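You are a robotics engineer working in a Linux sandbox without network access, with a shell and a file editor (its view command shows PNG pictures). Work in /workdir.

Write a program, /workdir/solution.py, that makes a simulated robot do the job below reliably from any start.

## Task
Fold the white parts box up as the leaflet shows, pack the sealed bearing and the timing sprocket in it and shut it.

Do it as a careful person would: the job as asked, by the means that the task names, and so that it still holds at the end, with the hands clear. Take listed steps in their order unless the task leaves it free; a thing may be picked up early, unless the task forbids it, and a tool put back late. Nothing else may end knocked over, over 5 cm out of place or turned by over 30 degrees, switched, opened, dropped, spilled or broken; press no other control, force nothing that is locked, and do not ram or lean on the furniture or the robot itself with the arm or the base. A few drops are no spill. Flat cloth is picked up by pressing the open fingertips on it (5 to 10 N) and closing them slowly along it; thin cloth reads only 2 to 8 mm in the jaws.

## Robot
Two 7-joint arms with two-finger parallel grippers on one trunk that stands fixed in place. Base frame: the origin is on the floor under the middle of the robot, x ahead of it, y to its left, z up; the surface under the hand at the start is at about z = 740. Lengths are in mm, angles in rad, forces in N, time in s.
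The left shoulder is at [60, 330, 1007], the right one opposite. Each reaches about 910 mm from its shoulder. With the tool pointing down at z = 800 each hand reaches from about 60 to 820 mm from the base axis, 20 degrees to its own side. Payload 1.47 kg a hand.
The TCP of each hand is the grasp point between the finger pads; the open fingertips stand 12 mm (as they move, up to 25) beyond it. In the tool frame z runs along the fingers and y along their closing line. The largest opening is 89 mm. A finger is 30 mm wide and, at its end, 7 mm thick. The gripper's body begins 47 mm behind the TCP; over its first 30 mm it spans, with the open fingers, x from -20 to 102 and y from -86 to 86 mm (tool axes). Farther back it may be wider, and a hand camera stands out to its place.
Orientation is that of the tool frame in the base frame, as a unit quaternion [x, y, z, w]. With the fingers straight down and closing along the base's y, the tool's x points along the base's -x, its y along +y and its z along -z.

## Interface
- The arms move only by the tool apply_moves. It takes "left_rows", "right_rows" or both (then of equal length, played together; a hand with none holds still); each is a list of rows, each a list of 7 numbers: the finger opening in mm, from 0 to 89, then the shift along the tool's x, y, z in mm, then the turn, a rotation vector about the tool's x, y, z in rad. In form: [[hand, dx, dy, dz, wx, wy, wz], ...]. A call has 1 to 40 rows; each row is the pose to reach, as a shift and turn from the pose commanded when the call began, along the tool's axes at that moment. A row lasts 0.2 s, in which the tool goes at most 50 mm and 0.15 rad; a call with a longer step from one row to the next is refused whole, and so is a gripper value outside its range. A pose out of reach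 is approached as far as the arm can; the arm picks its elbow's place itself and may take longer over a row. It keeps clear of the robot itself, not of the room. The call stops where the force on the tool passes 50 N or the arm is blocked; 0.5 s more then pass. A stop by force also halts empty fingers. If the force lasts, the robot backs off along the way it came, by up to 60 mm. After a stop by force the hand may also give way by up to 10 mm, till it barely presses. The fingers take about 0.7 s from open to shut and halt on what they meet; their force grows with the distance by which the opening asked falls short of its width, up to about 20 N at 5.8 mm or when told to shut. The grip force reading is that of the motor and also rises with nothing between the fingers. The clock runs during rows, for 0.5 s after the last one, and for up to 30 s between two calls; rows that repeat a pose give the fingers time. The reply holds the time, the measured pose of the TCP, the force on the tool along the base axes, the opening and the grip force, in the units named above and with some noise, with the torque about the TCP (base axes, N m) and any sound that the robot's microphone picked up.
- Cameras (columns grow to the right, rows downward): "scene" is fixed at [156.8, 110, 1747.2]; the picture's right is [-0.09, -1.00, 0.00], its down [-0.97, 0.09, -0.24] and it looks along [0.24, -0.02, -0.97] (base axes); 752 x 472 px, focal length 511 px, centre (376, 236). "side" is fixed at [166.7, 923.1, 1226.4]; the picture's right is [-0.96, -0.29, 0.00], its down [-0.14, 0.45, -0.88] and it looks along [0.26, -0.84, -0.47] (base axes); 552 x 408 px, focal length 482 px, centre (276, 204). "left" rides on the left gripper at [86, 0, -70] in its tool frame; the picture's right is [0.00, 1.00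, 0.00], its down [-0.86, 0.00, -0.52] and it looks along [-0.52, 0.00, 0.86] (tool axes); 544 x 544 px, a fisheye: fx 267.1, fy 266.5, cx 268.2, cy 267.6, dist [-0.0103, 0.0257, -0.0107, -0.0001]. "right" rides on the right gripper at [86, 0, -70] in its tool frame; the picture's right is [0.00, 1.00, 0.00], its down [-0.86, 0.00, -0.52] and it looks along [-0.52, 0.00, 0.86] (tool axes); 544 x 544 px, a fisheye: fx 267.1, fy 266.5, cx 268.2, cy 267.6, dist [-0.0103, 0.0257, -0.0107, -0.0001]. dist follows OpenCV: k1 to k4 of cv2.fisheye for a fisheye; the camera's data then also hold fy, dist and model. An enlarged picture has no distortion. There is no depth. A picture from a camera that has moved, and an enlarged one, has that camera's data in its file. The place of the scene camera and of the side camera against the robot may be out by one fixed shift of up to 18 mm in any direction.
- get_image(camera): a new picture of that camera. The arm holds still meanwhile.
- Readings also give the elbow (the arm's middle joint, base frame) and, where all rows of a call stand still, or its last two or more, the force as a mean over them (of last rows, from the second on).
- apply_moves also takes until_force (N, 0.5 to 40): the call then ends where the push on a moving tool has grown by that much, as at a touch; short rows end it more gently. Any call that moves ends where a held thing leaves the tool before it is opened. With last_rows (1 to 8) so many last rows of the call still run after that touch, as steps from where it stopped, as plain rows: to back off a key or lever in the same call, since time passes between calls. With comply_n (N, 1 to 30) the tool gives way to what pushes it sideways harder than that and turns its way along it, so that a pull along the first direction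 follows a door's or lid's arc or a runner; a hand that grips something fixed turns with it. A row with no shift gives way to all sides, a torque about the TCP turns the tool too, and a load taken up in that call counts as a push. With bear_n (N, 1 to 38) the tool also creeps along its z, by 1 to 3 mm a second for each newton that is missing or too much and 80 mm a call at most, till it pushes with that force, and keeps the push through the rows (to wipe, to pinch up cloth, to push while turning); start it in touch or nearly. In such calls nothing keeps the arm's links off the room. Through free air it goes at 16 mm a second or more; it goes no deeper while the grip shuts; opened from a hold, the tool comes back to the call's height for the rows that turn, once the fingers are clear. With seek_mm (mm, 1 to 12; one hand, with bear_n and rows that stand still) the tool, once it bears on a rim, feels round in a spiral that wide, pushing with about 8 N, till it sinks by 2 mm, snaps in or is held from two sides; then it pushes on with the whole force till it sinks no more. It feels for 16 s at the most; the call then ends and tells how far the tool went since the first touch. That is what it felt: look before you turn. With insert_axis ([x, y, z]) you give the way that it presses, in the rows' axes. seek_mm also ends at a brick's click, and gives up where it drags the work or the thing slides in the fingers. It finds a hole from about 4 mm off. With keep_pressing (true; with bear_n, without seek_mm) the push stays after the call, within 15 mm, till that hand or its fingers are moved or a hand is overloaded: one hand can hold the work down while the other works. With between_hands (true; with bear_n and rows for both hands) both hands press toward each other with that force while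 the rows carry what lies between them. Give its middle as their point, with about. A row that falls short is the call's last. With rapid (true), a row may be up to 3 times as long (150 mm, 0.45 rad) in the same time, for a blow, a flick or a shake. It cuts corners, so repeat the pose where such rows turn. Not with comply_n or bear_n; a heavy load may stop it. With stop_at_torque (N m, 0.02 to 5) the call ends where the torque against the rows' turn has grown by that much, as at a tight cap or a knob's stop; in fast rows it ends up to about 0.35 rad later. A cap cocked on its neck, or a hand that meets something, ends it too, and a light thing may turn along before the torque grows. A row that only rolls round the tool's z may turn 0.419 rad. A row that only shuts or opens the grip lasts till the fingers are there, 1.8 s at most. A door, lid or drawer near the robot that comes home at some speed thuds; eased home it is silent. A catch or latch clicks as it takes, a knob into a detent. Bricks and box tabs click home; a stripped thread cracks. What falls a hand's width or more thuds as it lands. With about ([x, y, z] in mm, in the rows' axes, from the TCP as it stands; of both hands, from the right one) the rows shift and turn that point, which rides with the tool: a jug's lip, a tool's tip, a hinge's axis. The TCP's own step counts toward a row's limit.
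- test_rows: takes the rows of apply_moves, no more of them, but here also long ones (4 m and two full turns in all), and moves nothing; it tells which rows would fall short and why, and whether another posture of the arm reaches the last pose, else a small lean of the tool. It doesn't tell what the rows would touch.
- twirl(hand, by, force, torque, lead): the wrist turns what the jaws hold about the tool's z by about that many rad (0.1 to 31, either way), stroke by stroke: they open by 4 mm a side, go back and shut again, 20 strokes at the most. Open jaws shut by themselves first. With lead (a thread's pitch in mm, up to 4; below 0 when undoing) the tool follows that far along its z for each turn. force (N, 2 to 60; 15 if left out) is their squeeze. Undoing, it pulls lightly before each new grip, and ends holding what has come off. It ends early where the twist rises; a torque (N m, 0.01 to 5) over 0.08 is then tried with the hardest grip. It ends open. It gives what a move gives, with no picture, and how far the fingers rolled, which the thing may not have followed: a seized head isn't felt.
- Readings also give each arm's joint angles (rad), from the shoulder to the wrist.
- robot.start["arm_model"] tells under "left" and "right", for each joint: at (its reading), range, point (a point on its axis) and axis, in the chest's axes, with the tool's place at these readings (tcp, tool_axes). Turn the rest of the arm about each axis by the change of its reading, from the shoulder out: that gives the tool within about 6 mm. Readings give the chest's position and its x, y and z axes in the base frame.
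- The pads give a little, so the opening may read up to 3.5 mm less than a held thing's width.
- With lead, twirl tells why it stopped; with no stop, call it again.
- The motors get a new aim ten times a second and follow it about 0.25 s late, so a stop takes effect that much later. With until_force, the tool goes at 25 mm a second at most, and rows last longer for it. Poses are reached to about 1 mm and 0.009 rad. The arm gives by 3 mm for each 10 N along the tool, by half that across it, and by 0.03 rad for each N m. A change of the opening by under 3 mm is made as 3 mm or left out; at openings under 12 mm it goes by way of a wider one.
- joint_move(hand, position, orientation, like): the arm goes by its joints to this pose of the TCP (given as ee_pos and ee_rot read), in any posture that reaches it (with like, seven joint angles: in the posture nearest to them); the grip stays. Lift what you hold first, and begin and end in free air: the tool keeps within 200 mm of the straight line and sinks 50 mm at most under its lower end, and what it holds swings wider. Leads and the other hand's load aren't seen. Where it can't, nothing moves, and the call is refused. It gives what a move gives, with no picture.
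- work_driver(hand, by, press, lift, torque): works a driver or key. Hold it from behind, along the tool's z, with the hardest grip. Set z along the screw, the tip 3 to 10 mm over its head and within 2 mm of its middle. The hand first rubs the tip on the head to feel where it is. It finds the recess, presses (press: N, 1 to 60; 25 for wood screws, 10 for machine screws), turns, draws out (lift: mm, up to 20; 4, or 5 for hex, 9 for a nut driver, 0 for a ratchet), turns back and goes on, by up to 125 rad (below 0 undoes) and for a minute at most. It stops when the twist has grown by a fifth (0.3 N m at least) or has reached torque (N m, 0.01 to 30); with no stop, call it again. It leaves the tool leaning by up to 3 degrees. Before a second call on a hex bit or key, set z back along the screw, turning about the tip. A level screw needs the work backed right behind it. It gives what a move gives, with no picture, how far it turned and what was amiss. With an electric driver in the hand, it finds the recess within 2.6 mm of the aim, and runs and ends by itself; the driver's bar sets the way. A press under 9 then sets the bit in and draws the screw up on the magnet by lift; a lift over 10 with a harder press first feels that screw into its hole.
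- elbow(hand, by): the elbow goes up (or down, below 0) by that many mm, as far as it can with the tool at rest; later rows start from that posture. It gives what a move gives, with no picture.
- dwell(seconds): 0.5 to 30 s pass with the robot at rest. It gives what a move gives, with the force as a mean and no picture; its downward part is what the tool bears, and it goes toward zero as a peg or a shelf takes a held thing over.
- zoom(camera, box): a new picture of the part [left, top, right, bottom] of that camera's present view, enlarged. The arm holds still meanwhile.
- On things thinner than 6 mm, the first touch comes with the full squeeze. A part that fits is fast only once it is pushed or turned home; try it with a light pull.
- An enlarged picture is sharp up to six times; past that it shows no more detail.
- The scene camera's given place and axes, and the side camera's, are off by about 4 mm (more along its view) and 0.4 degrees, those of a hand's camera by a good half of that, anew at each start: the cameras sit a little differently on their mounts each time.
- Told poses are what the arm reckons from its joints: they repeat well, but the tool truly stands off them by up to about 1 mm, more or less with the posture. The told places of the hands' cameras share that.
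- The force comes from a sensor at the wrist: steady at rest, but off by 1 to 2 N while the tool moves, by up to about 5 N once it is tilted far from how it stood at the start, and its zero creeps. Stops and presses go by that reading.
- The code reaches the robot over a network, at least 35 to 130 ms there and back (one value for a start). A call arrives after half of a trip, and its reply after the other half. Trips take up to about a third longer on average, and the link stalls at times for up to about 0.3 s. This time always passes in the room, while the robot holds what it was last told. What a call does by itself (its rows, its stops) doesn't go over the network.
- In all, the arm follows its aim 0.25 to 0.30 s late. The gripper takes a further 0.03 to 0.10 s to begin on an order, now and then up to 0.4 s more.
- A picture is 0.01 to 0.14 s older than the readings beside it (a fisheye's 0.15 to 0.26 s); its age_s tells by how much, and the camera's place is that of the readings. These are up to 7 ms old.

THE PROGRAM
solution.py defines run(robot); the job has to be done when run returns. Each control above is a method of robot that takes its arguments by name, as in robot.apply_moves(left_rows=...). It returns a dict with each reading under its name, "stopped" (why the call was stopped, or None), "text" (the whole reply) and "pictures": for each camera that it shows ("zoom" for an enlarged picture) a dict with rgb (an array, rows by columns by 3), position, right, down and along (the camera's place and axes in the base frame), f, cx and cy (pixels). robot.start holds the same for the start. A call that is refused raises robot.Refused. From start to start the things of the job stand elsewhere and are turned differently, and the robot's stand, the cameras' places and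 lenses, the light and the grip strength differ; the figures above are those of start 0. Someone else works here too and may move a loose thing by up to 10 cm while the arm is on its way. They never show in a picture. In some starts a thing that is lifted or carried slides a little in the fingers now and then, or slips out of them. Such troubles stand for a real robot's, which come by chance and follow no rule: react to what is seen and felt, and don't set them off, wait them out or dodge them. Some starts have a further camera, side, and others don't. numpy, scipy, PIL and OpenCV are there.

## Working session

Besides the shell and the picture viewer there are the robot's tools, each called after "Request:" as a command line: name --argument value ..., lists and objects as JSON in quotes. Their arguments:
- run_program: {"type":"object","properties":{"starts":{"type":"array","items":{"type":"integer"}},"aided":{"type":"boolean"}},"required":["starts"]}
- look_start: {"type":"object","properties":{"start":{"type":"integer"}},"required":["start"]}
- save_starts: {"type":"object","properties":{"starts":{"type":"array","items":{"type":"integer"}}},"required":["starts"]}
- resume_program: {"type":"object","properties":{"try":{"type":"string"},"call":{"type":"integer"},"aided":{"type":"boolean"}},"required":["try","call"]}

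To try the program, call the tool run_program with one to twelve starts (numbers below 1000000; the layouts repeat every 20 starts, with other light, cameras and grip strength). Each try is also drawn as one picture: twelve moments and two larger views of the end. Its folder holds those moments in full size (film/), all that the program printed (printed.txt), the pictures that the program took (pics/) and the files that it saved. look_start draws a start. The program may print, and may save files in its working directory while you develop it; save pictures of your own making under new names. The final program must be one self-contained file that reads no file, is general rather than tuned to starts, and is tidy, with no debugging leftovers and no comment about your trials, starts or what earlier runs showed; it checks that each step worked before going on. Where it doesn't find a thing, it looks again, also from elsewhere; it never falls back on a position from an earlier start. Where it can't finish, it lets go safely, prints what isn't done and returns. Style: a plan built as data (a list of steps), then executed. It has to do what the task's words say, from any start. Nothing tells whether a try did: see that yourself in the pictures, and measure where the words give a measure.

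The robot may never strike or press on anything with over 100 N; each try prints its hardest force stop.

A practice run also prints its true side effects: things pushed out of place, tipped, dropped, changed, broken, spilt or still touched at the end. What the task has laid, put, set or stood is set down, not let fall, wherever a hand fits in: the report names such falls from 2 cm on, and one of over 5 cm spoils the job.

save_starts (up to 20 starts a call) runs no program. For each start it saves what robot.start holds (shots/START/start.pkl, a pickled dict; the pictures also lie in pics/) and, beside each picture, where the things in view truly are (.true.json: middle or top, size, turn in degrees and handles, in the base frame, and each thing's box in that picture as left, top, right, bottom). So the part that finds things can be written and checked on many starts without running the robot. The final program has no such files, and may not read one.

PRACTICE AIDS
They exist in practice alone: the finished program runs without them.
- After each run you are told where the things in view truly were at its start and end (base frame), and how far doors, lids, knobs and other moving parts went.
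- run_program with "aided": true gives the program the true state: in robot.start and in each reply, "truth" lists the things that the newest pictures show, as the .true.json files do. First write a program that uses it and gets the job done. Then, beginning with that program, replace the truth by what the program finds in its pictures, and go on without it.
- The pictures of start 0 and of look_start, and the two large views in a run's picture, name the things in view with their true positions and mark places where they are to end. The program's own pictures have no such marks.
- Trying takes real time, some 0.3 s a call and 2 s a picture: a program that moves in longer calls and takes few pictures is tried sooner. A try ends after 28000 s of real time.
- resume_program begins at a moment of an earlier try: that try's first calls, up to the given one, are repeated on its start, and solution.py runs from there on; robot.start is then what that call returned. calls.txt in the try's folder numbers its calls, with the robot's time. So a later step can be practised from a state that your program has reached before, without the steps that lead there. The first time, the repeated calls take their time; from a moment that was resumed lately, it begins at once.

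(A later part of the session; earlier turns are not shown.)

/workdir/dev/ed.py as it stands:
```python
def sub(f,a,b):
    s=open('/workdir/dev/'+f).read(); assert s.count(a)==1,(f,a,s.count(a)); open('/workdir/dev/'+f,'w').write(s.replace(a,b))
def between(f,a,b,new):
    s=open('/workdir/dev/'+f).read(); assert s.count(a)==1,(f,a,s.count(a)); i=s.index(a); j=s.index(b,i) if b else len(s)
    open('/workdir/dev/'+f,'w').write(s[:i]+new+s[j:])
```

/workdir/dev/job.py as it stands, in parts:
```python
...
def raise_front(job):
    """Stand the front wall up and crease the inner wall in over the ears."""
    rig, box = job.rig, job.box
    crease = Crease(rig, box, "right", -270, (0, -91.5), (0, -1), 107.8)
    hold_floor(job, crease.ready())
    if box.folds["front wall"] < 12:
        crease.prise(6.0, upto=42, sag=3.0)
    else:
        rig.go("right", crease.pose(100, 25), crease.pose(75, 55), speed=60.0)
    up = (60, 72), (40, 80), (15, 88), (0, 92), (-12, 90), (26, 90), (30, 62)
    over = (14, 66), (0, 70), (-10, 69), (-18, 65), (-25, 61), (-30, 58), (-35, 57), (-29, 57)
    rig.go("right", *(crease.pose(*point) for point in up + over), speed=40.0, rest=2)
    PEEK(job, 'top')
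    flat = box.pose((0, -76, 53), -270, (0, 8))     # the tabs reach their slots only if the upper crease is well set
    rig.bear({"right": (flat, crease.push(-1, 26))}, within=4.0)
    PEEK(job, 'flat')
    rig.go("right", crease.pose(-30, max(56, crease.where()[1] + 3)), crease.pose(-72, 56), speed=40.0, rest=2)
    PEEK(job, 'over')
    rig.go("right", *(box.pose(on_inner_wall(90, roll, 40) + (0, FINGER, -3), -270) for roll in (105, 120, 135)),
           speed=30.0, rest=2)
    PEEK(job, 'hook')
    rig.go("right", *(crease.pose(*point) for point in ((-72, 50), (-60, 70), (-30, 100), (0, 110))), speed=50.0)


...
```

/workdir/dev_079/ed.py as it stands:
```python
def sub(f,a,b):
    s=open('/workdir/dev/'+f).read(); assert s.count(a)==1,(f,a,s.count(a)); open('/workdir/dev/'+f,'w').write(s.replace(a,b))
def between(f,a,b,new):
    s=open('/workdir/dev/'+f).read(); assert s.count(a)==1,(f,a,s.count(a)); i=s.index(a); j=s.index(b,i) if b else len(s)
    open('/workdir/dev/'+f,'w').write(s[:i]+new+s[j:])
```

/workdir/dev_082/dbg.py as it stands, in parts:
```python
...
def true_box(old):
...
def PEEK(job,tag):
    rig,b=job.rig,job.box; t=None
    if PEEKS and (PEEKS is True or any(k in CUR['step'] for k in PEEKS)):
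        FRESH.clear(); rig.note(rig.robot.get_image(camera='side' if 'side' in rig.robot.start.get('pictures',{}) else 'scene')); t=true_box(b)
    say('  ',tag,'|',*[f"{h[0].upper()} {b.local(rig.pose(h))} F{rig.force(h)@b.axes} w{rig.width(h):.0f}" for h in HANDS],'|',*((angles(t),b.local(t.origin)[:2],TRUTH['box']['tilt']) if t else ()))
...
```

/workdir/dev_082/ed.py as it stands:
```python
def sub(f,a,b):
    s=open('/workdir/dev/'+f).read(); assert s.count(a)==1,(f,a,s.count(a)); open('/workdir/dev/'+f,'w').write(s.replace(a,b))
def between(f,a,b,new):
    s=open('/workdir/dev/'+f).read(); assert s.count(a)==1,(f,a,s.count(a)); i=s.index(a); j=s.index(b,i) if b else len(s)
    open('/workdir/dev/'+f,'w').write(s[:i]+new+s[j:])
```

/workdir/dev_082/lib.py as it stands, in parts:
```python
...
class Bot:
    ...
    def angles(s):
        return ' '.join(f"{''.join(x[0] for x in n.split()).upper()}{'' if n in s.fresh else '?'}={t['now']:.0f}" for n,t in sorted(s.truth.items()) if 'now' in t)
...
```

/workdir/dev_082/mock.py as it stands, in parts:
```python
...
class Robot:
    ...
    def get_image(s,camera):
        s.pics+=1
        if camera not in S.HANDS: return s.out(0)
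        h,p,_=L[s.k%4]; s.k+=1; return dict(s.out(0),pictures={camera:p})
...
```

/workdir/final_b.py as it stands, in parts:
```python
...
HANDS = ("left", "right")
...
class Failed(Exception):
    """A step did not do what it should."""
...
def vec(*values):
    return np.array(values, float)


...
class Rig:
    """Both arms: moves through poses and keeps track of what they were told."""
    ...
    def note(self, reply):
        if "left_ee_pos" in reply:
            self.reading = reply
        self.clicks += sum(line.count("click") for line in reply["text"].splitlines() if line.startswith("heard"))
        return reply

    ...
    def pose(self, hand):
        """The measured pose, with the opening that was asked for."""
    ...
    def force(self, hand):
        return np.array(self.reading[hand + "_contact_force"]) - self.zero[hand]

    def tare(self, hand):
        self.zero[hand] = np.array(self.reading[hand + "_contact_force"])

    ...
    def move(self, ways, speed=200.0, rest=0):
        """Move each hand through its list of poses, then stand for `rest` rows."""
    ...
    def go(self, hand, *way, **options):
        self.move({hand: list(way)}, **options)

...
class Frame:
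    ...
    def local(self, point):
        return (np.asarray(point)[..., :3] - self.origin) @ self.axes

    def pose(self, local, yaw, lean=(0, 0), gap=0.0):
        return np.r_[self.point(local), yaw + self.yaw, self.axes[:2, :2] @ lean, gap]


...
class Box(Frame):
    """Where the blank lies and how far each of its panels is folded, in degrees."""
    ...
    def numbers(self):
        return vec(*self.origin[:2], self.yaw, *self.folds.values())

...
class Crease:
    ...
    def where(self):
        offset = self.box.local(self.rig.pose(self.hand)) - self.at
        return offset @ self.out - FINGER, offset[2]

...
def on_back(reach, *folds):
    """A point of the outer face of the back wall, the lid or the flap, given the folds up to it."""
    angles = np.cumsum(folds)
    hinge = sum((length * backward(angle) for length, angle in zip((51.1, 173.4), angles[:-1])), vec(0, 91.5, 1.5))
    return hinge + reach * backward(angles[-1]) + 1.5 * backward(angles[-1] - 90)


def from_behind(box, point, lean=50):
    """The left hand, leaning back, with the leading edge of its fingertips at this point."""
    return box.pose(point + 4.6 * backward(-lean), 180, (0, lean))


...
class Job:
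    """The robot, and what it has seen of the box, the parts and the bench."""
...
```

```bash
cd /workdir/dev; ./lg 079_start93 'shut the lid' 'END' 220 | head -30; ./lg 079_start90 'shut the lid' 'END' 220 | head -12; cat > x8.py <<'E'

def run(robot):
    job=Job(robot); rig=job.rig
    for h,y in (('left',180),('right',-180)):
        rig.aim[h][3]=y; rig.aim[h]=rig.pose(h); rig.aim[h][6]=0
    rig.tare('right')
    def peek(tag):
        FRESH.clear(); rig.note(robot.get_image(camera='scene')); t=true_box(job.box or Box(0,0,0))
        say(tag,f"t={rig.reading['clock']:.1f}",t and t.numbers()[:3],t and angles(t),*[f"{k[0]}{np.array(TRUTH[n]['centre'])}" for k,n in PN.items() if n in FRESH],'tilt',TRUTH['box']['tilt'],*[f"{h[0]}{t.local(rig.pose(h))} F{rig.force(h)}" for h in HANDS if t])
        return t
    box=job.box=peek('start'); rig.tare('left')
    wall, lid = box.folds["back wall"], box.folds["lid"]
    stop = box.pose((0, -96.4, 38), -180, (0, -58))
    a=rig.aim['left']; b=from_behind(box, vec(0, 280, 110))
    for s in (.33,.66,1): rig.go('left',a+(b-a)*s,speed=150.); peek('down')
    rig.go("left", from_behind(box, vec(0, 280, 40)), speed=150.0, rest=2); peek('low')
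    rig.tare("left")
    rig.move({"right": [stop], "left": [from_behind(box, on_back(25, wall - 10, lid - 10))]}, speed=80.0); peek('near')
    for p in (*(from_behind(box, on_back(25, *folds)) for folds in np.linspace((wall, lid), (75, 55), 4)),
           from_behind(box, on_back(25, 87, 58), 45), from_behind(box, on_back(60, 87, 66), 30)):
        rig.go('left',p,speed=40.); peek('push')
E
./mk x8.py
```

```text
== shut the lid t=1018 call=577
 confirm 0.51 moved 1.7
TROUBLE shut the lid : the box has been moved
 true [510.7 -90.4 -0.4] F=89 T=89 I=91 B?88 L=33 W-=98 W+=98 P=59 b[-32.7 -0.9 12. ] s[36.3 -0.4 13. ] tilt 0
 seen [512.3 -90.1 -0.2] F=90 T=85 I=87 B=21 L=37 W-=98 W+=98 P=58 agree 0.95
 VISION ERR [1.7 0.2 0.3] {'L': 4}
 parts b[-33.8 0.2] s[36.8 -0.3] ['bearing', 'sprocket']
 confirm 0.43 moved 1.7
 over | L [0.4 45.5 79.2] F[-0.3 0.6 0.5] w0 R [-0.2 -96.1 38. ] F[-0.3 -1.2 0.1] w0 |
 flap | L [0.3 45.3 79.2] F[-0.1 -0.1 -0.3] w0 R [0.2 -73.5 116.8] F[0.1 -0.8 0.7] w30 |
 aimed | L [0.1 98.9 37.9] F[0.4 3.6 0.2] w0 R [0.8 -63.5 103.1] F[0.8 -3.1 1. ] w31 |
 in | L [0. 98.2 37.9] F[0.5 2.8 0.2] w0 R [0.6 -68.9 74.2] F[-0.4 -2.8 0.6] w31 |
 handed | L [0.1 97.3 37.7] F[-0.1 0.6 -0.2] w0 R [0.4 -82.6 63.7] F[-0.1 1. 1.6] w57 |
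 pressed | L [0.1 97.3 37.7] F[-0. 0.7 0. ] w0 R [0.3 -85.1 39.5] F[0.1 -0.4 1.3] w56 |
 true [489.6 -89.6 -2.2] F=89 T=89 I=91 B?88 L=93 W-=98 W+=88 P=87 b[-47.5 46.8 12. ] s[64. -14.9 24. ] tilt 0
 seen [491.4 -89.5 -2.1] F=89 T=85 I=87 B=87 L=93 W-=98 W+=98 P=84 agree 1.00
 VISION ERR [1.8 0.2 0.1] {'S-': 5, 'W+': 10}
 parts b[-12.8 -0.9] s[57.7 1.1] ['bearing', 'sprocket']
END t= 1155.9
== shut the lid t=1077 call=597
 confirm 0.39 moved 2.4
TROUBLE shut the lid : the box has been moved
 true [483.3 -92.4 1.1] F=89 T=90 I=90 B?88 L=34 W-=97 W+=98 P=59 b[-33.3 2. 12. ] s[35.7 1.7 13. ] tilt 0
 seen [484.3 -90. 1.1] F=88 T=84 I=87 B=21 L=40 W-=97 W+=98 P=57 agree 0.99
 VISION ERR [1. 2.4 -0. ] {'T': -6, 'L': 6}
 parts b[-33.8 1.9] s[36.5 1.9] ['bearing', 'sprocket']
 confirm 0.42 moved 2.6
 over | L [0.2 45.5 79.4] F[-0.2 0.2 1.1] w0 R [-0.3 -97.1 38.4] F[0.5 -0.8 -0.4] w0 |
 flap | L [0.5 45.6 79.1] F[0.2 0.2 0.2] w0 R [0.7 -73.9 117.3] F[0.2 -0. 0.1] w30 |
 aimed | L [0.4 98.5 37.4] F[-0.1 2.7 0. ] w0 R [0.8 -63.5 103.4] F[0.6 -2.6 0.7] w30 |
 in | L [0.3 97.6 37.5] F[-0.2 0.9 0.3] w0 R [0.9 -69.1 74.1] F[0.4 -2. 0.2] w30 |
```

Request:
resume_program --try "086_start109" --call 575 --aided true

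```text
start 109: the program ran to its end; ended at 1018 s after 23 calls; force stops 0; side effects: parts carton front is still touched; parts carton lid is still touched; picture: runs/087_start109/film.png
truly, at the start (base frame, mm): white parts box middle [423.0, 107.0, 741.0], turned 28.0 degrees; sealed bearing middle [372.0, -219.0, 749.0], turned -23.0 degrees; white parts box inside top [422.0, 109.0, 743.0], turned 28.0 degrees; timing sprocket middle [550.0, -269.0, 750.0], turned 38.0 degrees; white parts box right side middle [521.0, 160.0, 741.0], turned to -0.0 degrees (shut 90.0, open 0.0); white parts box front wall middle [478.0, 4.0, 741.0], turned to -0.0 degrees (shut 90.0, open 0.0); white parts box wall top middle [492.0, -22.0, 741.0], turned to -0.0 degrees (shut 90.0, open 0.0); white parts box back wall middle [367.0, 210.0, 741.0], turned to -0.0 degrees (shut 90.0, open 0.0); white parts box right front ear middle [577.0, 57.0, 741.0], turned to -0.0 degrees (shut 90.0, open 0.0); white parts box left side middle [324.0, 54.0, 741.0], turned to 0.0 degrees (shut 90.0, open 0.0); white parts box right back ear middle [466.0, 263.0, 741.0], turned to 0.0 degrees (shut 90.0, open 0.0); white parts box inner wall middle [505.0, -47.0, 741.0], turned to -0.0 degrees (shut 90.0, open 0.0); white parts box left front ear middle [380.0, -50.0, 741.0], turned to -0.0 degrees (shut 90.0, open 0.0); white parts box left back ear middle [269.0, 157.0, 741.0], turned to 0.0 degrees (shut 90.0, open 0.0); white parts box lid middle [314.0, 309.0, 741.0], turned to -0.0 degrees (shut 90.0, open 0.0); white parts box right lid wing middle [402.0, 360.0, 741.0], turned to 0.0 degrees (shut 90.0, open 0.0)
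truly, at the end (base frame, mm): white parts box middle [454.0, -90.0, 741.0], turned 2.0 degrees; sealed bearing middle [394.0, -67.0, 752.0], turned 52.0 degrees; white parts box inside top [454.0, -88.0, 743.0], turned 2.0 degrees; timing sprocket middle [489.0, -95.0, 753.0], turned 86.0 degrees; white parts box wall top middle [457.0, -179.0, 793.0], turned to 90.1 degrees (shut 90.0, open 0.0); white parts box front wall middle [457.0, -182.0, 767.0], turned to 89.5 degrees (shut 90.0, open 0.0); white parts box inner wall middle [457.0, -175.0, 767.0], turned to 89.1 degrees (shut 90.0, open 0.0); white parts box lid middle [454.0, -75.0, 833.0], turned to 62.5 degrees (shut 90.0, open 0.0); white parts box left front ear middle [400.0, -180.0, 767.0], turned to 89.6 degrees (shut 90.0, open 0.0); white parts box right front ear middle [514.0, -177.0, 767.0], turned to 89.6 degrees (shut 90.0, open 0.0); white parts box lid flap middle [457.0, -170.0, 862.0], turned to 57.7 degrees (shut 90.0, open 0.0); white parts box back wall middle [451.0, 1.0, 767.0], turned to 89.9 degrees (shut 90.0, open 0.0); white parts box left lid wing middle [374.0, -90.0, 817.0], turned to 95.9 degrees (shut 90.0, open 0.0); white parts box left back ear middle [393.0, -4.0, 767.0], turned to 89.6 degrees (shut 90.0, open 0.0); white parts box right lid wing middle [533.0, -85.0, 817.0], turned to 98.0 degrees (shut 90.0, open 0.0); white parts box right back ear middle [509.0, 0.0, 767.0], turned to 89.6 degrees (shut 90.0, open 0.0)
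truly, parts that move: white parts box right side turns from 90 (shut) to 0 (open) degrees: -0 at the start, -0 to 143.1 on the way, 89.2 at the end; white parts box front wall turns from 90 (shut) to 0 (open) degrees: -0 at the start, -0 to 90.6 on the way, 89.5 at the end; white parts box wall top turns from 90 (shut) to 0 (open) degrees: -0 at the start, -0 to 98.4 on the way, 90.1 at the end; white parts box back wall turns from 90 (shut) to 0 (open) degrees: -0 at the start, -0.1 to 90.2 on the way, 89.9 at the end; white parts box right front ear turns from 90 (shut) to 0 (open) degrees: -0 at the start, -19.1 to 171.8 on the way, 89.6 at the end; white parts box left side turns from 90 (shut) to 0 (open) degrees: 0 at the start, 0 to 145.6 on the way, 89.6 at the end; white parts box right back ear turns from 90 (shut) to 0 (open) degrees: 0 at the start, -19 to 171.2 on the way, 89.6 at the end; white parts box inner wall turns from 90 (shut) to 0 (open) degrees: -0 at the start, -0 to 108.1 on the way, 89.1 at the end
```

```bash
cd /workdir; cp final_b.py solution.py; cat runs/087_start109/log.txt | tr -s ' ' | sed 's/S-.*B\([=?]\)/B\1/' | cut -c1-260
```

```text
start t=1001.6 [450.8 -90.4 1.8] S-=90 S+=89 Ef-=90 Ef+=90 Eb-=88 Eb+=88 F=89 T=90 I=89 L=34 W-=96 P=58 b[416. -93. 752.] s[484. -90. 753.] tilt 0 l[-76.8 321.1 246. ] F[-0.3 -0.4 -0.7] r[ 2.5 -109.6 37.8] F[0. 0. 0.]
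down t=1002.9 [450.8 -90.4 1.8] S-=90 S+=89 Ef-=90 Ef+=90 Eb-?88 Eb+=88 F=89 T=90 I=89 L=34 W-=96 W+=98 P=58 b[416. -93. 752.] s[484. -90. 753.] tilt 0 l[-51.4 308.1 199.3] F[ 0.4 0.2 -0.4] r[ 2.5 -109.7 37.8] F[0. 0. 0.]
down t=1004.1 [450.8 -90.4 1.8] S-=90 S+=89 Ef-=90 Ef+=90 Eb-?88 Eb+=88 F=89 T=90 I=89 L=34 W-=96 W+=98 P=58 b[416. -93. 752.] s[484. -90. 753.] tilt 0 l[-26.1 294.9 154. ] F[ 0.4 -0.4 0.2] r[ 2.5 -109.6 37.8] F[-0.1 0. 0.1]
down t=1005.4 [450.8 -90.4 1.8] B=25 L=34 W-=96 W+=98 P=58 b[416. -93. 752.] s[484. -90. 753.] tilt 0 l[ 1.1 283.1 107.1] F[0.6 0.9 0.6] r[ 2.7 -108.6 38.2] F[0.1 0.3 0. ]
low t=1007.0 [450.8 -90.4 1.8] B=25 L=34 W-=96 W+=98 P=58 b[416. -93. 752.] s[484. -90. 753.] tilt 0 l[ -0. 282.1 36.2] F[ 1. -0.1 0.2] r[ 2.9 -109.6 37.8] F[-0.2 0.1 0. ]
near t=1009.2 [450.9 -90.1 1.8] B=25 L=34 W-=96 W+=98 P?58 b[416. -93. 752.] s[484. -90. 753.] tilt 0 l[ 5.2 178. 5.2] F[-4.1 16.9 29. ] r[ -0.3 -97.2 38.3] F[ 0.1 -0.4 -0.4]
push t=1010.5 [450.9 -90.1 1.8] B=26 L=34 W-=96 W+=98 P?58 b[416. -92. 752.] s[484. -90. 753.] tilt 0 l[ -1.1 165.6 10.7] F[ 0.1 0.4 -0.2] r[ 0. -97.2 37.9] F[-0.2 -0.2 0.1]
push t=1012.1 [454.1 -89.3 1.8] B=37 L=35 W-=96 W+=98 P?58 b[394. -67. 752.] s[489. -95. 753.] tilt 0 l[ -4. 150.7 41.8] F[-0.3 0.1 0. ] r[ -3.2 -97.8 37.9] F[-0.2 0.4 0.2]
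push t=1013.7 [454.1 -89.6 1.8] B=56 L=40 W-=96 W+=98 P?58 b[394. -67. 752.] s[489. -95. 753.] tilt 0 l[ -4.4 123.7 62.6] F[ 0.3 0.7 -0.4] r[ -3.2 -97.5 37.9] F[-0.2 0.1 -0.2]
push t=1015.3 [454.1 -89.8 1.8] B=78 L=52 W-=96 W+=98 P?58 b[394. -67. 752.] s[489. -95. 753.] tilt 0 l[-4.7 91.5 67.8] F[-0.6 1.3 0.4] r[ -3.2 -97.3 37.9] F[-0.1 0.2 0.2]
push t=1016.6 [454. -89.7 1.8] B=90 L=57 W-=96 W+=98 P=58 b[394. -67. 752.] s[489. -95. 753.] tilt 0 l[-3.9 76.3 65.8] F[-0.1 1.7 1.4] r[ -3.2 -97.4 37.9] F[-0.2 0.3 0. ]
push t=1018.4 [454. -90.3 1.8] B=90 L=62 W-=96 W+=98 P=58 b[394. -67. 752.] s[489. -95. 753.] tilt 0 l[-4.2 43.9 80.1] F[-1.1 1. 0.3] r[ -3.1 -97. 37.9] F[ 0.1 -0.4 -0.1]
```

```bash
cd /workdir/dev; cat > x8.py <<'E'

def run(robot):
    job=Job(robot); rig=job.rig
    for h,y in (('left',270),('right',-270)):
        rig.aim[h][3]=y; rig.aim[h]=rig.pose(h)
    FRESH.clear()
    for c in ('scene','left','right','side'):
        try: rig.note(robot.get_image(camera=c))
        except robot.Refused: pass
    t=true_box(Box(0,0,0))
    say(t.numbers()[:3],angles(t),*[f"{h[0]}{t.local(rig.pose(h))} {rig.pose(h)[3:6]} F{rig.force(h)}" for h in HANDS])
E
./mk x8.py; sed -n 255,264p ../runs/086_start103/calls.txt; sed -n 300,309p ../runs/086_start106/calls.txt
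```

```text
255 478.2 s apply_moves
256 479.8 s apply_moves
257 486.9 s apply_moves
258 495.1 s apply_moves
259 497.4 s apply_moves
260 498.7 s apply_moves
261 501.6 s apply_moves
262 503.3 s apply_moves
263 504.2 s apply_moves
264 505.9 s apply_moves
300 522.4 s apply_moves
301 523.6 s apply_moves
302 530.7 s apply_moves
303 538.9 s apply_moves
304 541.1 s apply_moves
305 544.1 s apply_moves
306 546.0 s apply_moves
307 546.8 s apply_moves
308 548.4 s apply_moves
309 549.2 s apply_moves
```

Request:
resume_program --try "086_start103" --call 260 --aided true

```text
start 103: the program ran to its end; ended at 499 s after 4 calls; force stops 0; side effects: parts carton is still touched; parts carton inner is still touched; picture: runs/088_start103/film.png
truly, at the start (base frame, mm): white parts box middle [470.0, 31.0, 741.0], turned 22.0 degrees; sealed bearing middle [275.0, -210.0, 749.0], turned 142.0 degrees; white parts box inside top [469.0, 33.0, 743.0], turned 22.0 degrees; timing sprocket middle [545.0, -210.0, 750.0], turned -62.0 degrees; white parts box inner wall middle [535.0, -131.0, 741.0], turned to 0.0 degrees (shut 90.0, open 0.0); white parts box wall top middle [525.0, -104.0, 741.0], turned to -0.0 degrees (shut 90.0, open 0.0); white parts box left front ear middle [410.0, -120.0, 741.0], turned to -0.0 degrees (shut 90.0, open 0.0); white parts box front wall middle [514.0, -78.0, 741.0], turned to -0.0 degrees (shut 90.0, open 0.0); white parts box left back ear middle [322.0, 97.0, 741.0], turned to 0.0 degrees (shut 90.0, open 0.0); white parts box back wall middle [426.0, 140.0, 741.0], turned to -0.0 degrees (shut 90.0, open 0.0); white parts box left lid wing middle [288.0, 209.0, 741.0], turned to 0.0 degrees (shut 90.0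, open 0.0); white parts box lid middle [384.0, 244.0, 741.0], turned to 0.0 degrees (shut 90.0, open 0.0); white parts box left side middle [366.0, -11.0, 741.0], turned to 0.0 degrees (shut 90.0, open 0.0); white parts box right front ear middle [618.0, -36.0, 741.0], turned to -0.0 degrees (shut 90.0, open 0.0); white parts box right back ear middle [530.0, 181.0, 741.0], turned to 0.0 degrees (shut 90.0, open 0.0); white parts box right lid wing middle [477.0, 285.0, 741.0], turned to 0.0 degrees (shut 90.0, open 0.0)
truly, at the end (base frame, mm): white parts box middle [450.0, 7.0, 741.0], turned 5.0 degrees; sealed bearing middle [275.0, -210.0, 749.0], turned 142.0 degrees; white parts box inside top [450.0, 9.0, 743.0], turned 5.0 degrees; timing sprocket middle [541.0, -267.0, 750.0], turned -62.0 degrees; white parts box wall top middle [457.0, -71.0, 793.0], turned to 60.5 degrees (shut 90.0, open 0.0); white parts box inner wall middle [455.0, -43.0, 798.0], turned to 7.6 degrees (shut 90.0, open 0.0); white parts box front wall middle [457.0, -79.0, 767.0], turned to 101.3 degrees (shut 90.0, open 0.0); white parts box back wall middle [441.0, 124.0, 741.0], turned to 0.0 degrees (shut 90.0, open 0.0); white parts box left back ear middle [377.0, 90.0, 774.0], turned to 90.0 degrees (shut 90.0, open 0.0); white parts box right back ear middle [509.0, 101.0, 774.0], turned to 89.8 degrees (shut 90.0, open 0.0); white parts box right front ear middle [532.0, -51.0, 771.0], turned to 143.4 degrees (shut 90.0, open 0.0); white parts box left front ear middle [379.0, -63.0, 771.0], turned to 143.3 degrees (shut 90.0, open 0.0); white parts box left side middle [357.0, 0.0, 766.0], turned to 73.5 degrees (shut 90.0, open 0.0); white parts box right side middle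 [544.0, 15.0, 766.0], turned to 73.5 degrees (shut 90.0, open 0.0); white parts box lid middle [432.0, 236.0, 741.0], turned to -0.0 degrees (shut 90.0, open 0.0); white parts box left lid wing middle [330.0, 231.0, 742.0], turned to 0.0 degrees (shut 90.0, open 0.0)
truly, parts that move: white parts box inner wall turns from 90 (shut) to 0 (open) degrees: 0 at the start, 0 to 14.1 on the way, 7.6 at the end; white parts box wall top turns from 90 (shut) to 0 (open) degrees: -0 at the start, -0 to 60.5 on the way, 60.5 at the end; white parts box left front ear turns from 90 (shut) to 0 (open) degrees: -0 at the start, -25.9 to 170.1 on the way, 143.3 at the end; white parts box front wall turns from 90 (shut) to 0 (open) degrees: -0 at the start, -0 to 101.8 on the way, 101.3 at the end; white parts box left back ear turns from 90 (shut) to 0 (open) degrees: 0 at the start, -25.8 to 171.1 on the way, 90 at the end; white parts box back wall turns from 90 (shut) to 0 (open) degrees: -0 at the start, -0.1 to -0 on the way, 0 at the end; white parts box left lid wing turns from 90 (shut) to 0 (open) degrees: 0 at the start, 0 to 0 on the way, 0 at the end; white parts box lid turns from 90 (shut) to 0 (open) degrees: 0 at the start, 0 to 0.1 on the way, -0 at the end
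```

```bash
cd /workdir; cp final_b.py solution.py; ls runs | tail -2; cat runs/088_start103/log.txt; ls runs/088_start103/pics
```

```text
087_start109
088_start103
[450.4   7.2   4.7] S-=74 S+=74 Ef-=143 Ef+=143 Eb-=90 Eb+=90 F=101 T=60 I=8 l[ 0.1 37.8  6.8] [274.6  -2.6  17.3] F[ 1.  -1.3 23.9] r[  2.7 -75.   59.2] [-264.9   -2.4    6.4] F[ 0.1  2.1 26.4]
306_scene.json
306_scene.png
307_left.json
307_left.png
308_right.json
308_right.png
309_side.json
309_side.png
```

```bash
cd /workdir/dev; python3 - <<'E'
from ed import *
sub('job.py',"""    up = (60, 72), (40, 80), (15, 88), (0, 92), (-12, 90), (26, 90), (30, 62)
    over = (14, 66), (0, 70), (-10, 69), (-18, 65), (-25, 61), (-30, 58), (-35, 57), (-29, 57)
""","""    up = (60, 72), (40, 80), (15, 88), (0, 92), (-12, 90), (26, 90), (30, 73)
    over = (14, 78), (0, 79), (-10, 76), (-18, 71), (-23, 64), (-25, 57)    # no sliding, which would push the ears in
""")
sub('job.py',"box.pose((0, -76, 53), -270, (0, 8))","box.pose((0, -80, 53), -270, (0, 8))")
sub('job.py',"""    rig.go("right", crease.pose(-30, max(56, crease.where()[1] + 3)), crease.pose(-72, 56), speed=40.0, rest=2)
""","""    if crease.where()[1] > 56.5:
        raise Failed("the wall's top does not lie flat")
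    rig.go("right", crease.pose(-25, 61), crease.pose(-72, 60), speed=40.0, rest=2)
""")
E
cat > x9.py <<'E'

_go9=Rig.go
def go9(s,hand,*way,**o):
    if 'raise' in CUR['step'] and hand=='right' and o.get('speed')==40.0 and len(way)>=2:
        if len(way)==2: way=[way[0],*np.linspace(way[0],way[1],4)[1:]]
        for w in way:
            _go9(s,hand,w,speed=40.0); PEEK(CUR['job'],'way')
    else: _go9(s,hand,*way,**o)
Rig.go=go9
E
./mk -r 082_start63 'raise the front' "UNTIL='roll the inner wall down till its tabs click'" "PEEKS=['raise']" "ATTEMPTS=2" x9.py
```

```text
082_start63 raise the front wall call 266
```

Request:
resume_program --try "082_start63" --call 266 --aided true

```text
start 63: the program ran to its end; ended at 661 s after 126 calls; force stops 0; side effects: none; picture: runs/089_start63/film.png
truly, at the start (base frame, mm): white parts box middle [470.0, 31.0, 741.0], turned 22.0 degrees; sealed bearing middle [275.0, -210.0, 749.0], turned 142.0 degrees; white parts box inside top [469.0, 33.0, 743.0], turned 22.0 degrees; timing sprocket middle [545.0, -210.0, 750.0], turned -62.0 degrees; white parts box left front ear middle [410.0, -120.0, 741.0], turned to -0.0 degrees (shut 90.0, open 0.0); white parts box inner wall middle [535.0, -131.0, 741.0], turned to 0.0 degrees (shut 90.0, open 0.0); white parts box wall top middle [525.0, -104.0, 741.0], turned to -0.0 degrees (shut 90.0, open 0.0); white parts box right side middle [574.0, 73.0, 741.0], turned to 0.0 degrees (shut 90.0, open 0.0); white parts box front wall middle [514.0, -78.0, 741.0], turned to -0.0 degrees (shut 90.0, open 0.0); white parts box right back ear middle [530.0, 181.0, 741.0], turned to 0.0 degrees (shut 90.0, open 0.0); white parts box back wall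 middle [426.0, 140.0, 741.0], turned to -0.0 degrees (shut 90.0, open 0.0); leaflet middle [765.0, 92.0, 873.0], turned -85.0 degrees; white parts box left side middle [366.0, -11.0, 741.0], turned to 0.0 degrees (shut 90.0, open 0.0); white parts box right front ear middle [618.0, -36.0, 741.0], turned to -0.0 degrees (shut 90.0, open 0.0); white parts box left back ear middle [322.0, 97.0, 741.0], turned to 0.0 degrees (shut 90.0, open 0.0); white parts box right lid wing middle [477.0, 285.0, 741.0], turned to 0.0 degrees (shut 90.0, open 0.0)
truly, at the end (base frame, mm): white parts box middle [438.0, 5.0, 742.0], turned 0.0 degrees; sealed bearing middle [275.0, -210.0, 749.0], turned 142.0 degrees; white parts box inside top [438.0, 6.0, 743.0], turned 0.0 degrees; timing sprocket middle [545.0, -268.0, 750.0], turned -63.0 degrees; white parts box wall top middle [438.0, -84.0, 793.0], turned to 88.8 degrees (shut 90.0, open 0.0); white parts box left front ear middle [381.0, -84.0, 767.0], turned to 89.6 degrees (shut 90.0, open 0.0); white parts box front wall middle [438.0, -87.0, 767.0], turned to 89.4 degrees (shut 90.0, open 0.0); white parts box inner wall middle [438.0, -80.0, 768.0], turned to 90.4 degrees (shut 90.0, open 0.0); white parts box lid flap middle [435.0, 341.0, 742.0], turned to 0.0 degrees (shut 90.0, open 0.0); white parts box left side middle [351.0, 4.0, 767.0], turned to 89.1 degrees (shut 90.0, open 0.0); white parts box right front ear middle [496.0, -83.0, 767.0], turned to 89.6 degrees (shut 90.0, open 0.0); white parts box left lid wing middle [334.0, 237.0, 742.0], turned to 0.0 degrees (shut 90.0, open 0.0); white parts box lid middle [436.0, 234.0, 741.0], turned to 0.0 degrees (shut 90.0, open 0.0); white parts box right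 side middle [525.0, 5.0, 767.0], turned to 89.1 degrees (shut 90.0, open 0.0); white parts box right lid wing middle [538.0, 238.0, 742.0], turned to 0.0 degrees (shut 90.0, open 0.0); white parts box left back ear middle [379.0, 93.0, 767.0], turned to 89.4 degrees (shut 90.0, open 0.0)
truly, parts that move: white parts box left front ear turns from 90 (shut) to 0 (open) degrees: -0 at the start, -22.7 to 169.8 on the way, 89.6 at the end; white parts box inner wall turns from 90 (shut) to 0 (open) degrees: 0 at the start, 0 to 108.4 on the way, 90.4 at the end; white parts box wall top turns from 90 (shut) to 0 (open) degrees: -0 at the start, -0 to 98.5 on the way, 88.8 at the end; white parts box right side turns from 90 (shut) to 0 (open) degrees: 0 at the start, 0 to 143.4 on the way, 89.1 at the end; white parts box front wall turns from 90 (shut) to 0 (open) degrees: -0 at the start, -0 to 90.8 on the way, 89.4 at the end; white parts box right back ear turns from 90 (shut) to 0 (open) degrees: 0 at the start, -20.1 to 171.1 on the way, 90 at the end; white parts box back wall turns from 90 (shut) to 0 (open) degrees: -0 at the start, -0.1 to 0.5 on the way, -0 at the end; white parts box left side turns from 90 (shut) to 0 (open) degrees: 0 at the start, 0 to 144.3 on the way, 89.1 at the end
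The box is folded, packed and shut.
```

```bash
cd /workdir/dev; cp ../final_b.py ../solution.py; grep -E 'way|top|flat|over|hook|true|TROUBLE|click' ../runs/089_start63/log.txt | sed 's/L \[.*w0 R/R/; s/Eb.*F=/F=/' | tr -s ' ' | cut -c1-130
```

```text
 way | R [ -0.8 -166.5 72.7] F[ 0.2 -3. 1. ] w0 | S-=86 S+=85 Ef-=89 Ef+=90 F=28 T=34 I=14 [-0. 1.7] 0
 way | R [ -1. -145.3 80.4] F[ 0.6 -2.3 0.9] w0 | S-=86 S+=85 Ef-=89 Ef+=90 F=43 T=35 I=12 [-0. 1.7] 0
 way | R [ -0.8 -120.1 88.6] F[-0.9 -2. 1.4] w0 | S-=86 S+=85 Ef-=89 Ef+=90 F=64 T=31 I=9 [-0. 1.7] 0
 way | R [ -0.9 -104.8 92.7] F[-0.1 -1.3 0.4] w0 | S-=86 S+=85 Ef-=89 Ef+=90 F=77 T=25 I=6 [-0. 1.7] 0
 way | R [ -1.1 -93.6 90.5] F[ 0.2 -1.5 1.5] w0 | S-=86 S+=85 Ef-=89 Ef+=90 F=85 T=25 I=6 [-0. 1.7] 0
 way | R [ -0.8 -131.3 90.2] F[-0.1 -0.5 0. ] w0 | S-=86 S+=85 Ef-=89 Ef+=90 F=64 T=20 I=3 [-0. 1.7] 0
 way | R [ -0.8 -135.1 73.1] F[ 0.1 -0.3 0.3] w0 | S-=86 S+=85 Ef-=89 Ef+=90 F=62 T=20 I=3 [-0. 1.7] 0
 way | R [ -0.9 -118.9 78.5] F[ 0.4 -1.2 -0.2] w0 | S-=86 S+=85 Ef-=89 Ef+=90 F=73 T=20 I=3 [-0. 1.7] 0
 way | R [ -0.9 -105.4 79.4] F[ 0.2 -1.6 0.5] w0 | S-=86 S+=85 Ef-=89 Ef+=90 F=83 T=20 I=3 [-0. 1.7] 0
 way | R [ -0.2 -95.4 77.3] F[ 0.3 -1.6 2. ] w0 | S-=86 S+=85 Ef-=91 Ef+=91 F=90 T=21 I=3 [-0. 1.7] 0
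 way | R [ -0.5 -88.9 72.7] F[-0.5 -3.8 4.2] w0 | S-=86 S+=85 Ef-=92 Ef+=92 F=91 T=34 I=8 [-0. 1.7] 0
 way | R [ -0.5 -82.6 66.1] F[-0.3 -3.4 4.5] w0 | S-=86 S+=85 Ef-=96 Ef+=95 F=91 T=53 I=10 [-0. 1.7] 0
 way | R [ -0.5 -80. 60.4] F[-1.1 -1.9 6.5] w0 | S-=86 S+=86 Ef-=96 Ef+=97 F=91 T=66 I=12 [-0. 1.7] 0
 top | R [ -0.5 -80. 60.4] F[-1.1 -1.9 6.5] w0 | S-=86 S+=86 Ef-=96 Ef+=97 F=91 T=66 I=12 [-0. 1.7] 0
 flat | R [ -0.9 -82.2 52.9] F[ 3.4 2. 22.3] w0 | S-=91 S+=91 Ef-=91 Ef+=91 F=87 T=97 I=4 [-0.2 1.7] 0
 way | R [ -0.9 -80.7 61.1] F[-0.3 -1. 1.2] w0 | S-=87 S+=87 Ef-=89 Ef+=90 F=86 T=75 I=4 [-0.2 1.7] 0
 way | R [ -1. -64.7 61.6] F[ 0.2 -1.7 1.6] w0 | S-=87 S+=87 Ef-=95 Ef+=95 F=91 T=75 I=4 [-0.2 1.7] 0
 way | R [ -0.7 -48.4 60.8] F[ 0.5 -0.2 1.5] w0 | S-=88 S+=87 Ef-=95 Ef+=96 F=90 T=78 I=6 [-0.2 1.7] 0
 way | R [ -0.8 -33. 60.3] F[ 0.5 -0.4 1.3] w0 | S-=87 S+=87 Ef-=95 Ef+=96 F=89 T=79 I=6 [-0.2 1.7] 0
 over | R [ -0.8 -33. 60.3] F[ 0.5 -0.4 1.3] w0 | S-=87 S+=87 Ef-=95 Ef+=96 F=89 T=80 I=6 [-0.2 1.7] 0
 hook | R [ -0.5 -38.7 25.4] F[-0.2 1.4 4.5] w0 | S-=91 S+=91 Ef-=93 Ef+=93 F=91 T=98 I=34 [-0.2 1.7] 0
 true [439.8 2.9 0.4] S-=86 S+=85 Ef-=88 Ef+=88 F=52 T=55 I=14 b[-166.4 -211.6 9. ] s[ 103.1 -271.7 10. ] tilt 0
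== roll the inner wall down till its tabs click t=574 call=340
 MSG heard: click, click
 true [437.6 4.6 0.4] S-=89 S+=89 Ef-=90 Ef+=90 F=89 T=89 I=90 b[-164.2 -213.4 9. ] s[ 105.4 -273.4 10. ] tilt 0
```

```bash
cd /workdir/dev; python3 - <<'E'
from ed import *
sub('job.py',"(26, 90), (30, 73)","(26, 90), (30, 75)")
sub('job.py',"(14, 78), (0, 79), (-10, 76), (-18, 71), (-23, 64), (-25, 57)","(14, 80), (0, 81), (-10, 78), (-17, 72), (-22, 64), (-24, 57)")
E
./mk "UNTIL='roll the inner wall down till its tabs click'" "PEEKS=['raise']"
```

```text
(no output)
```

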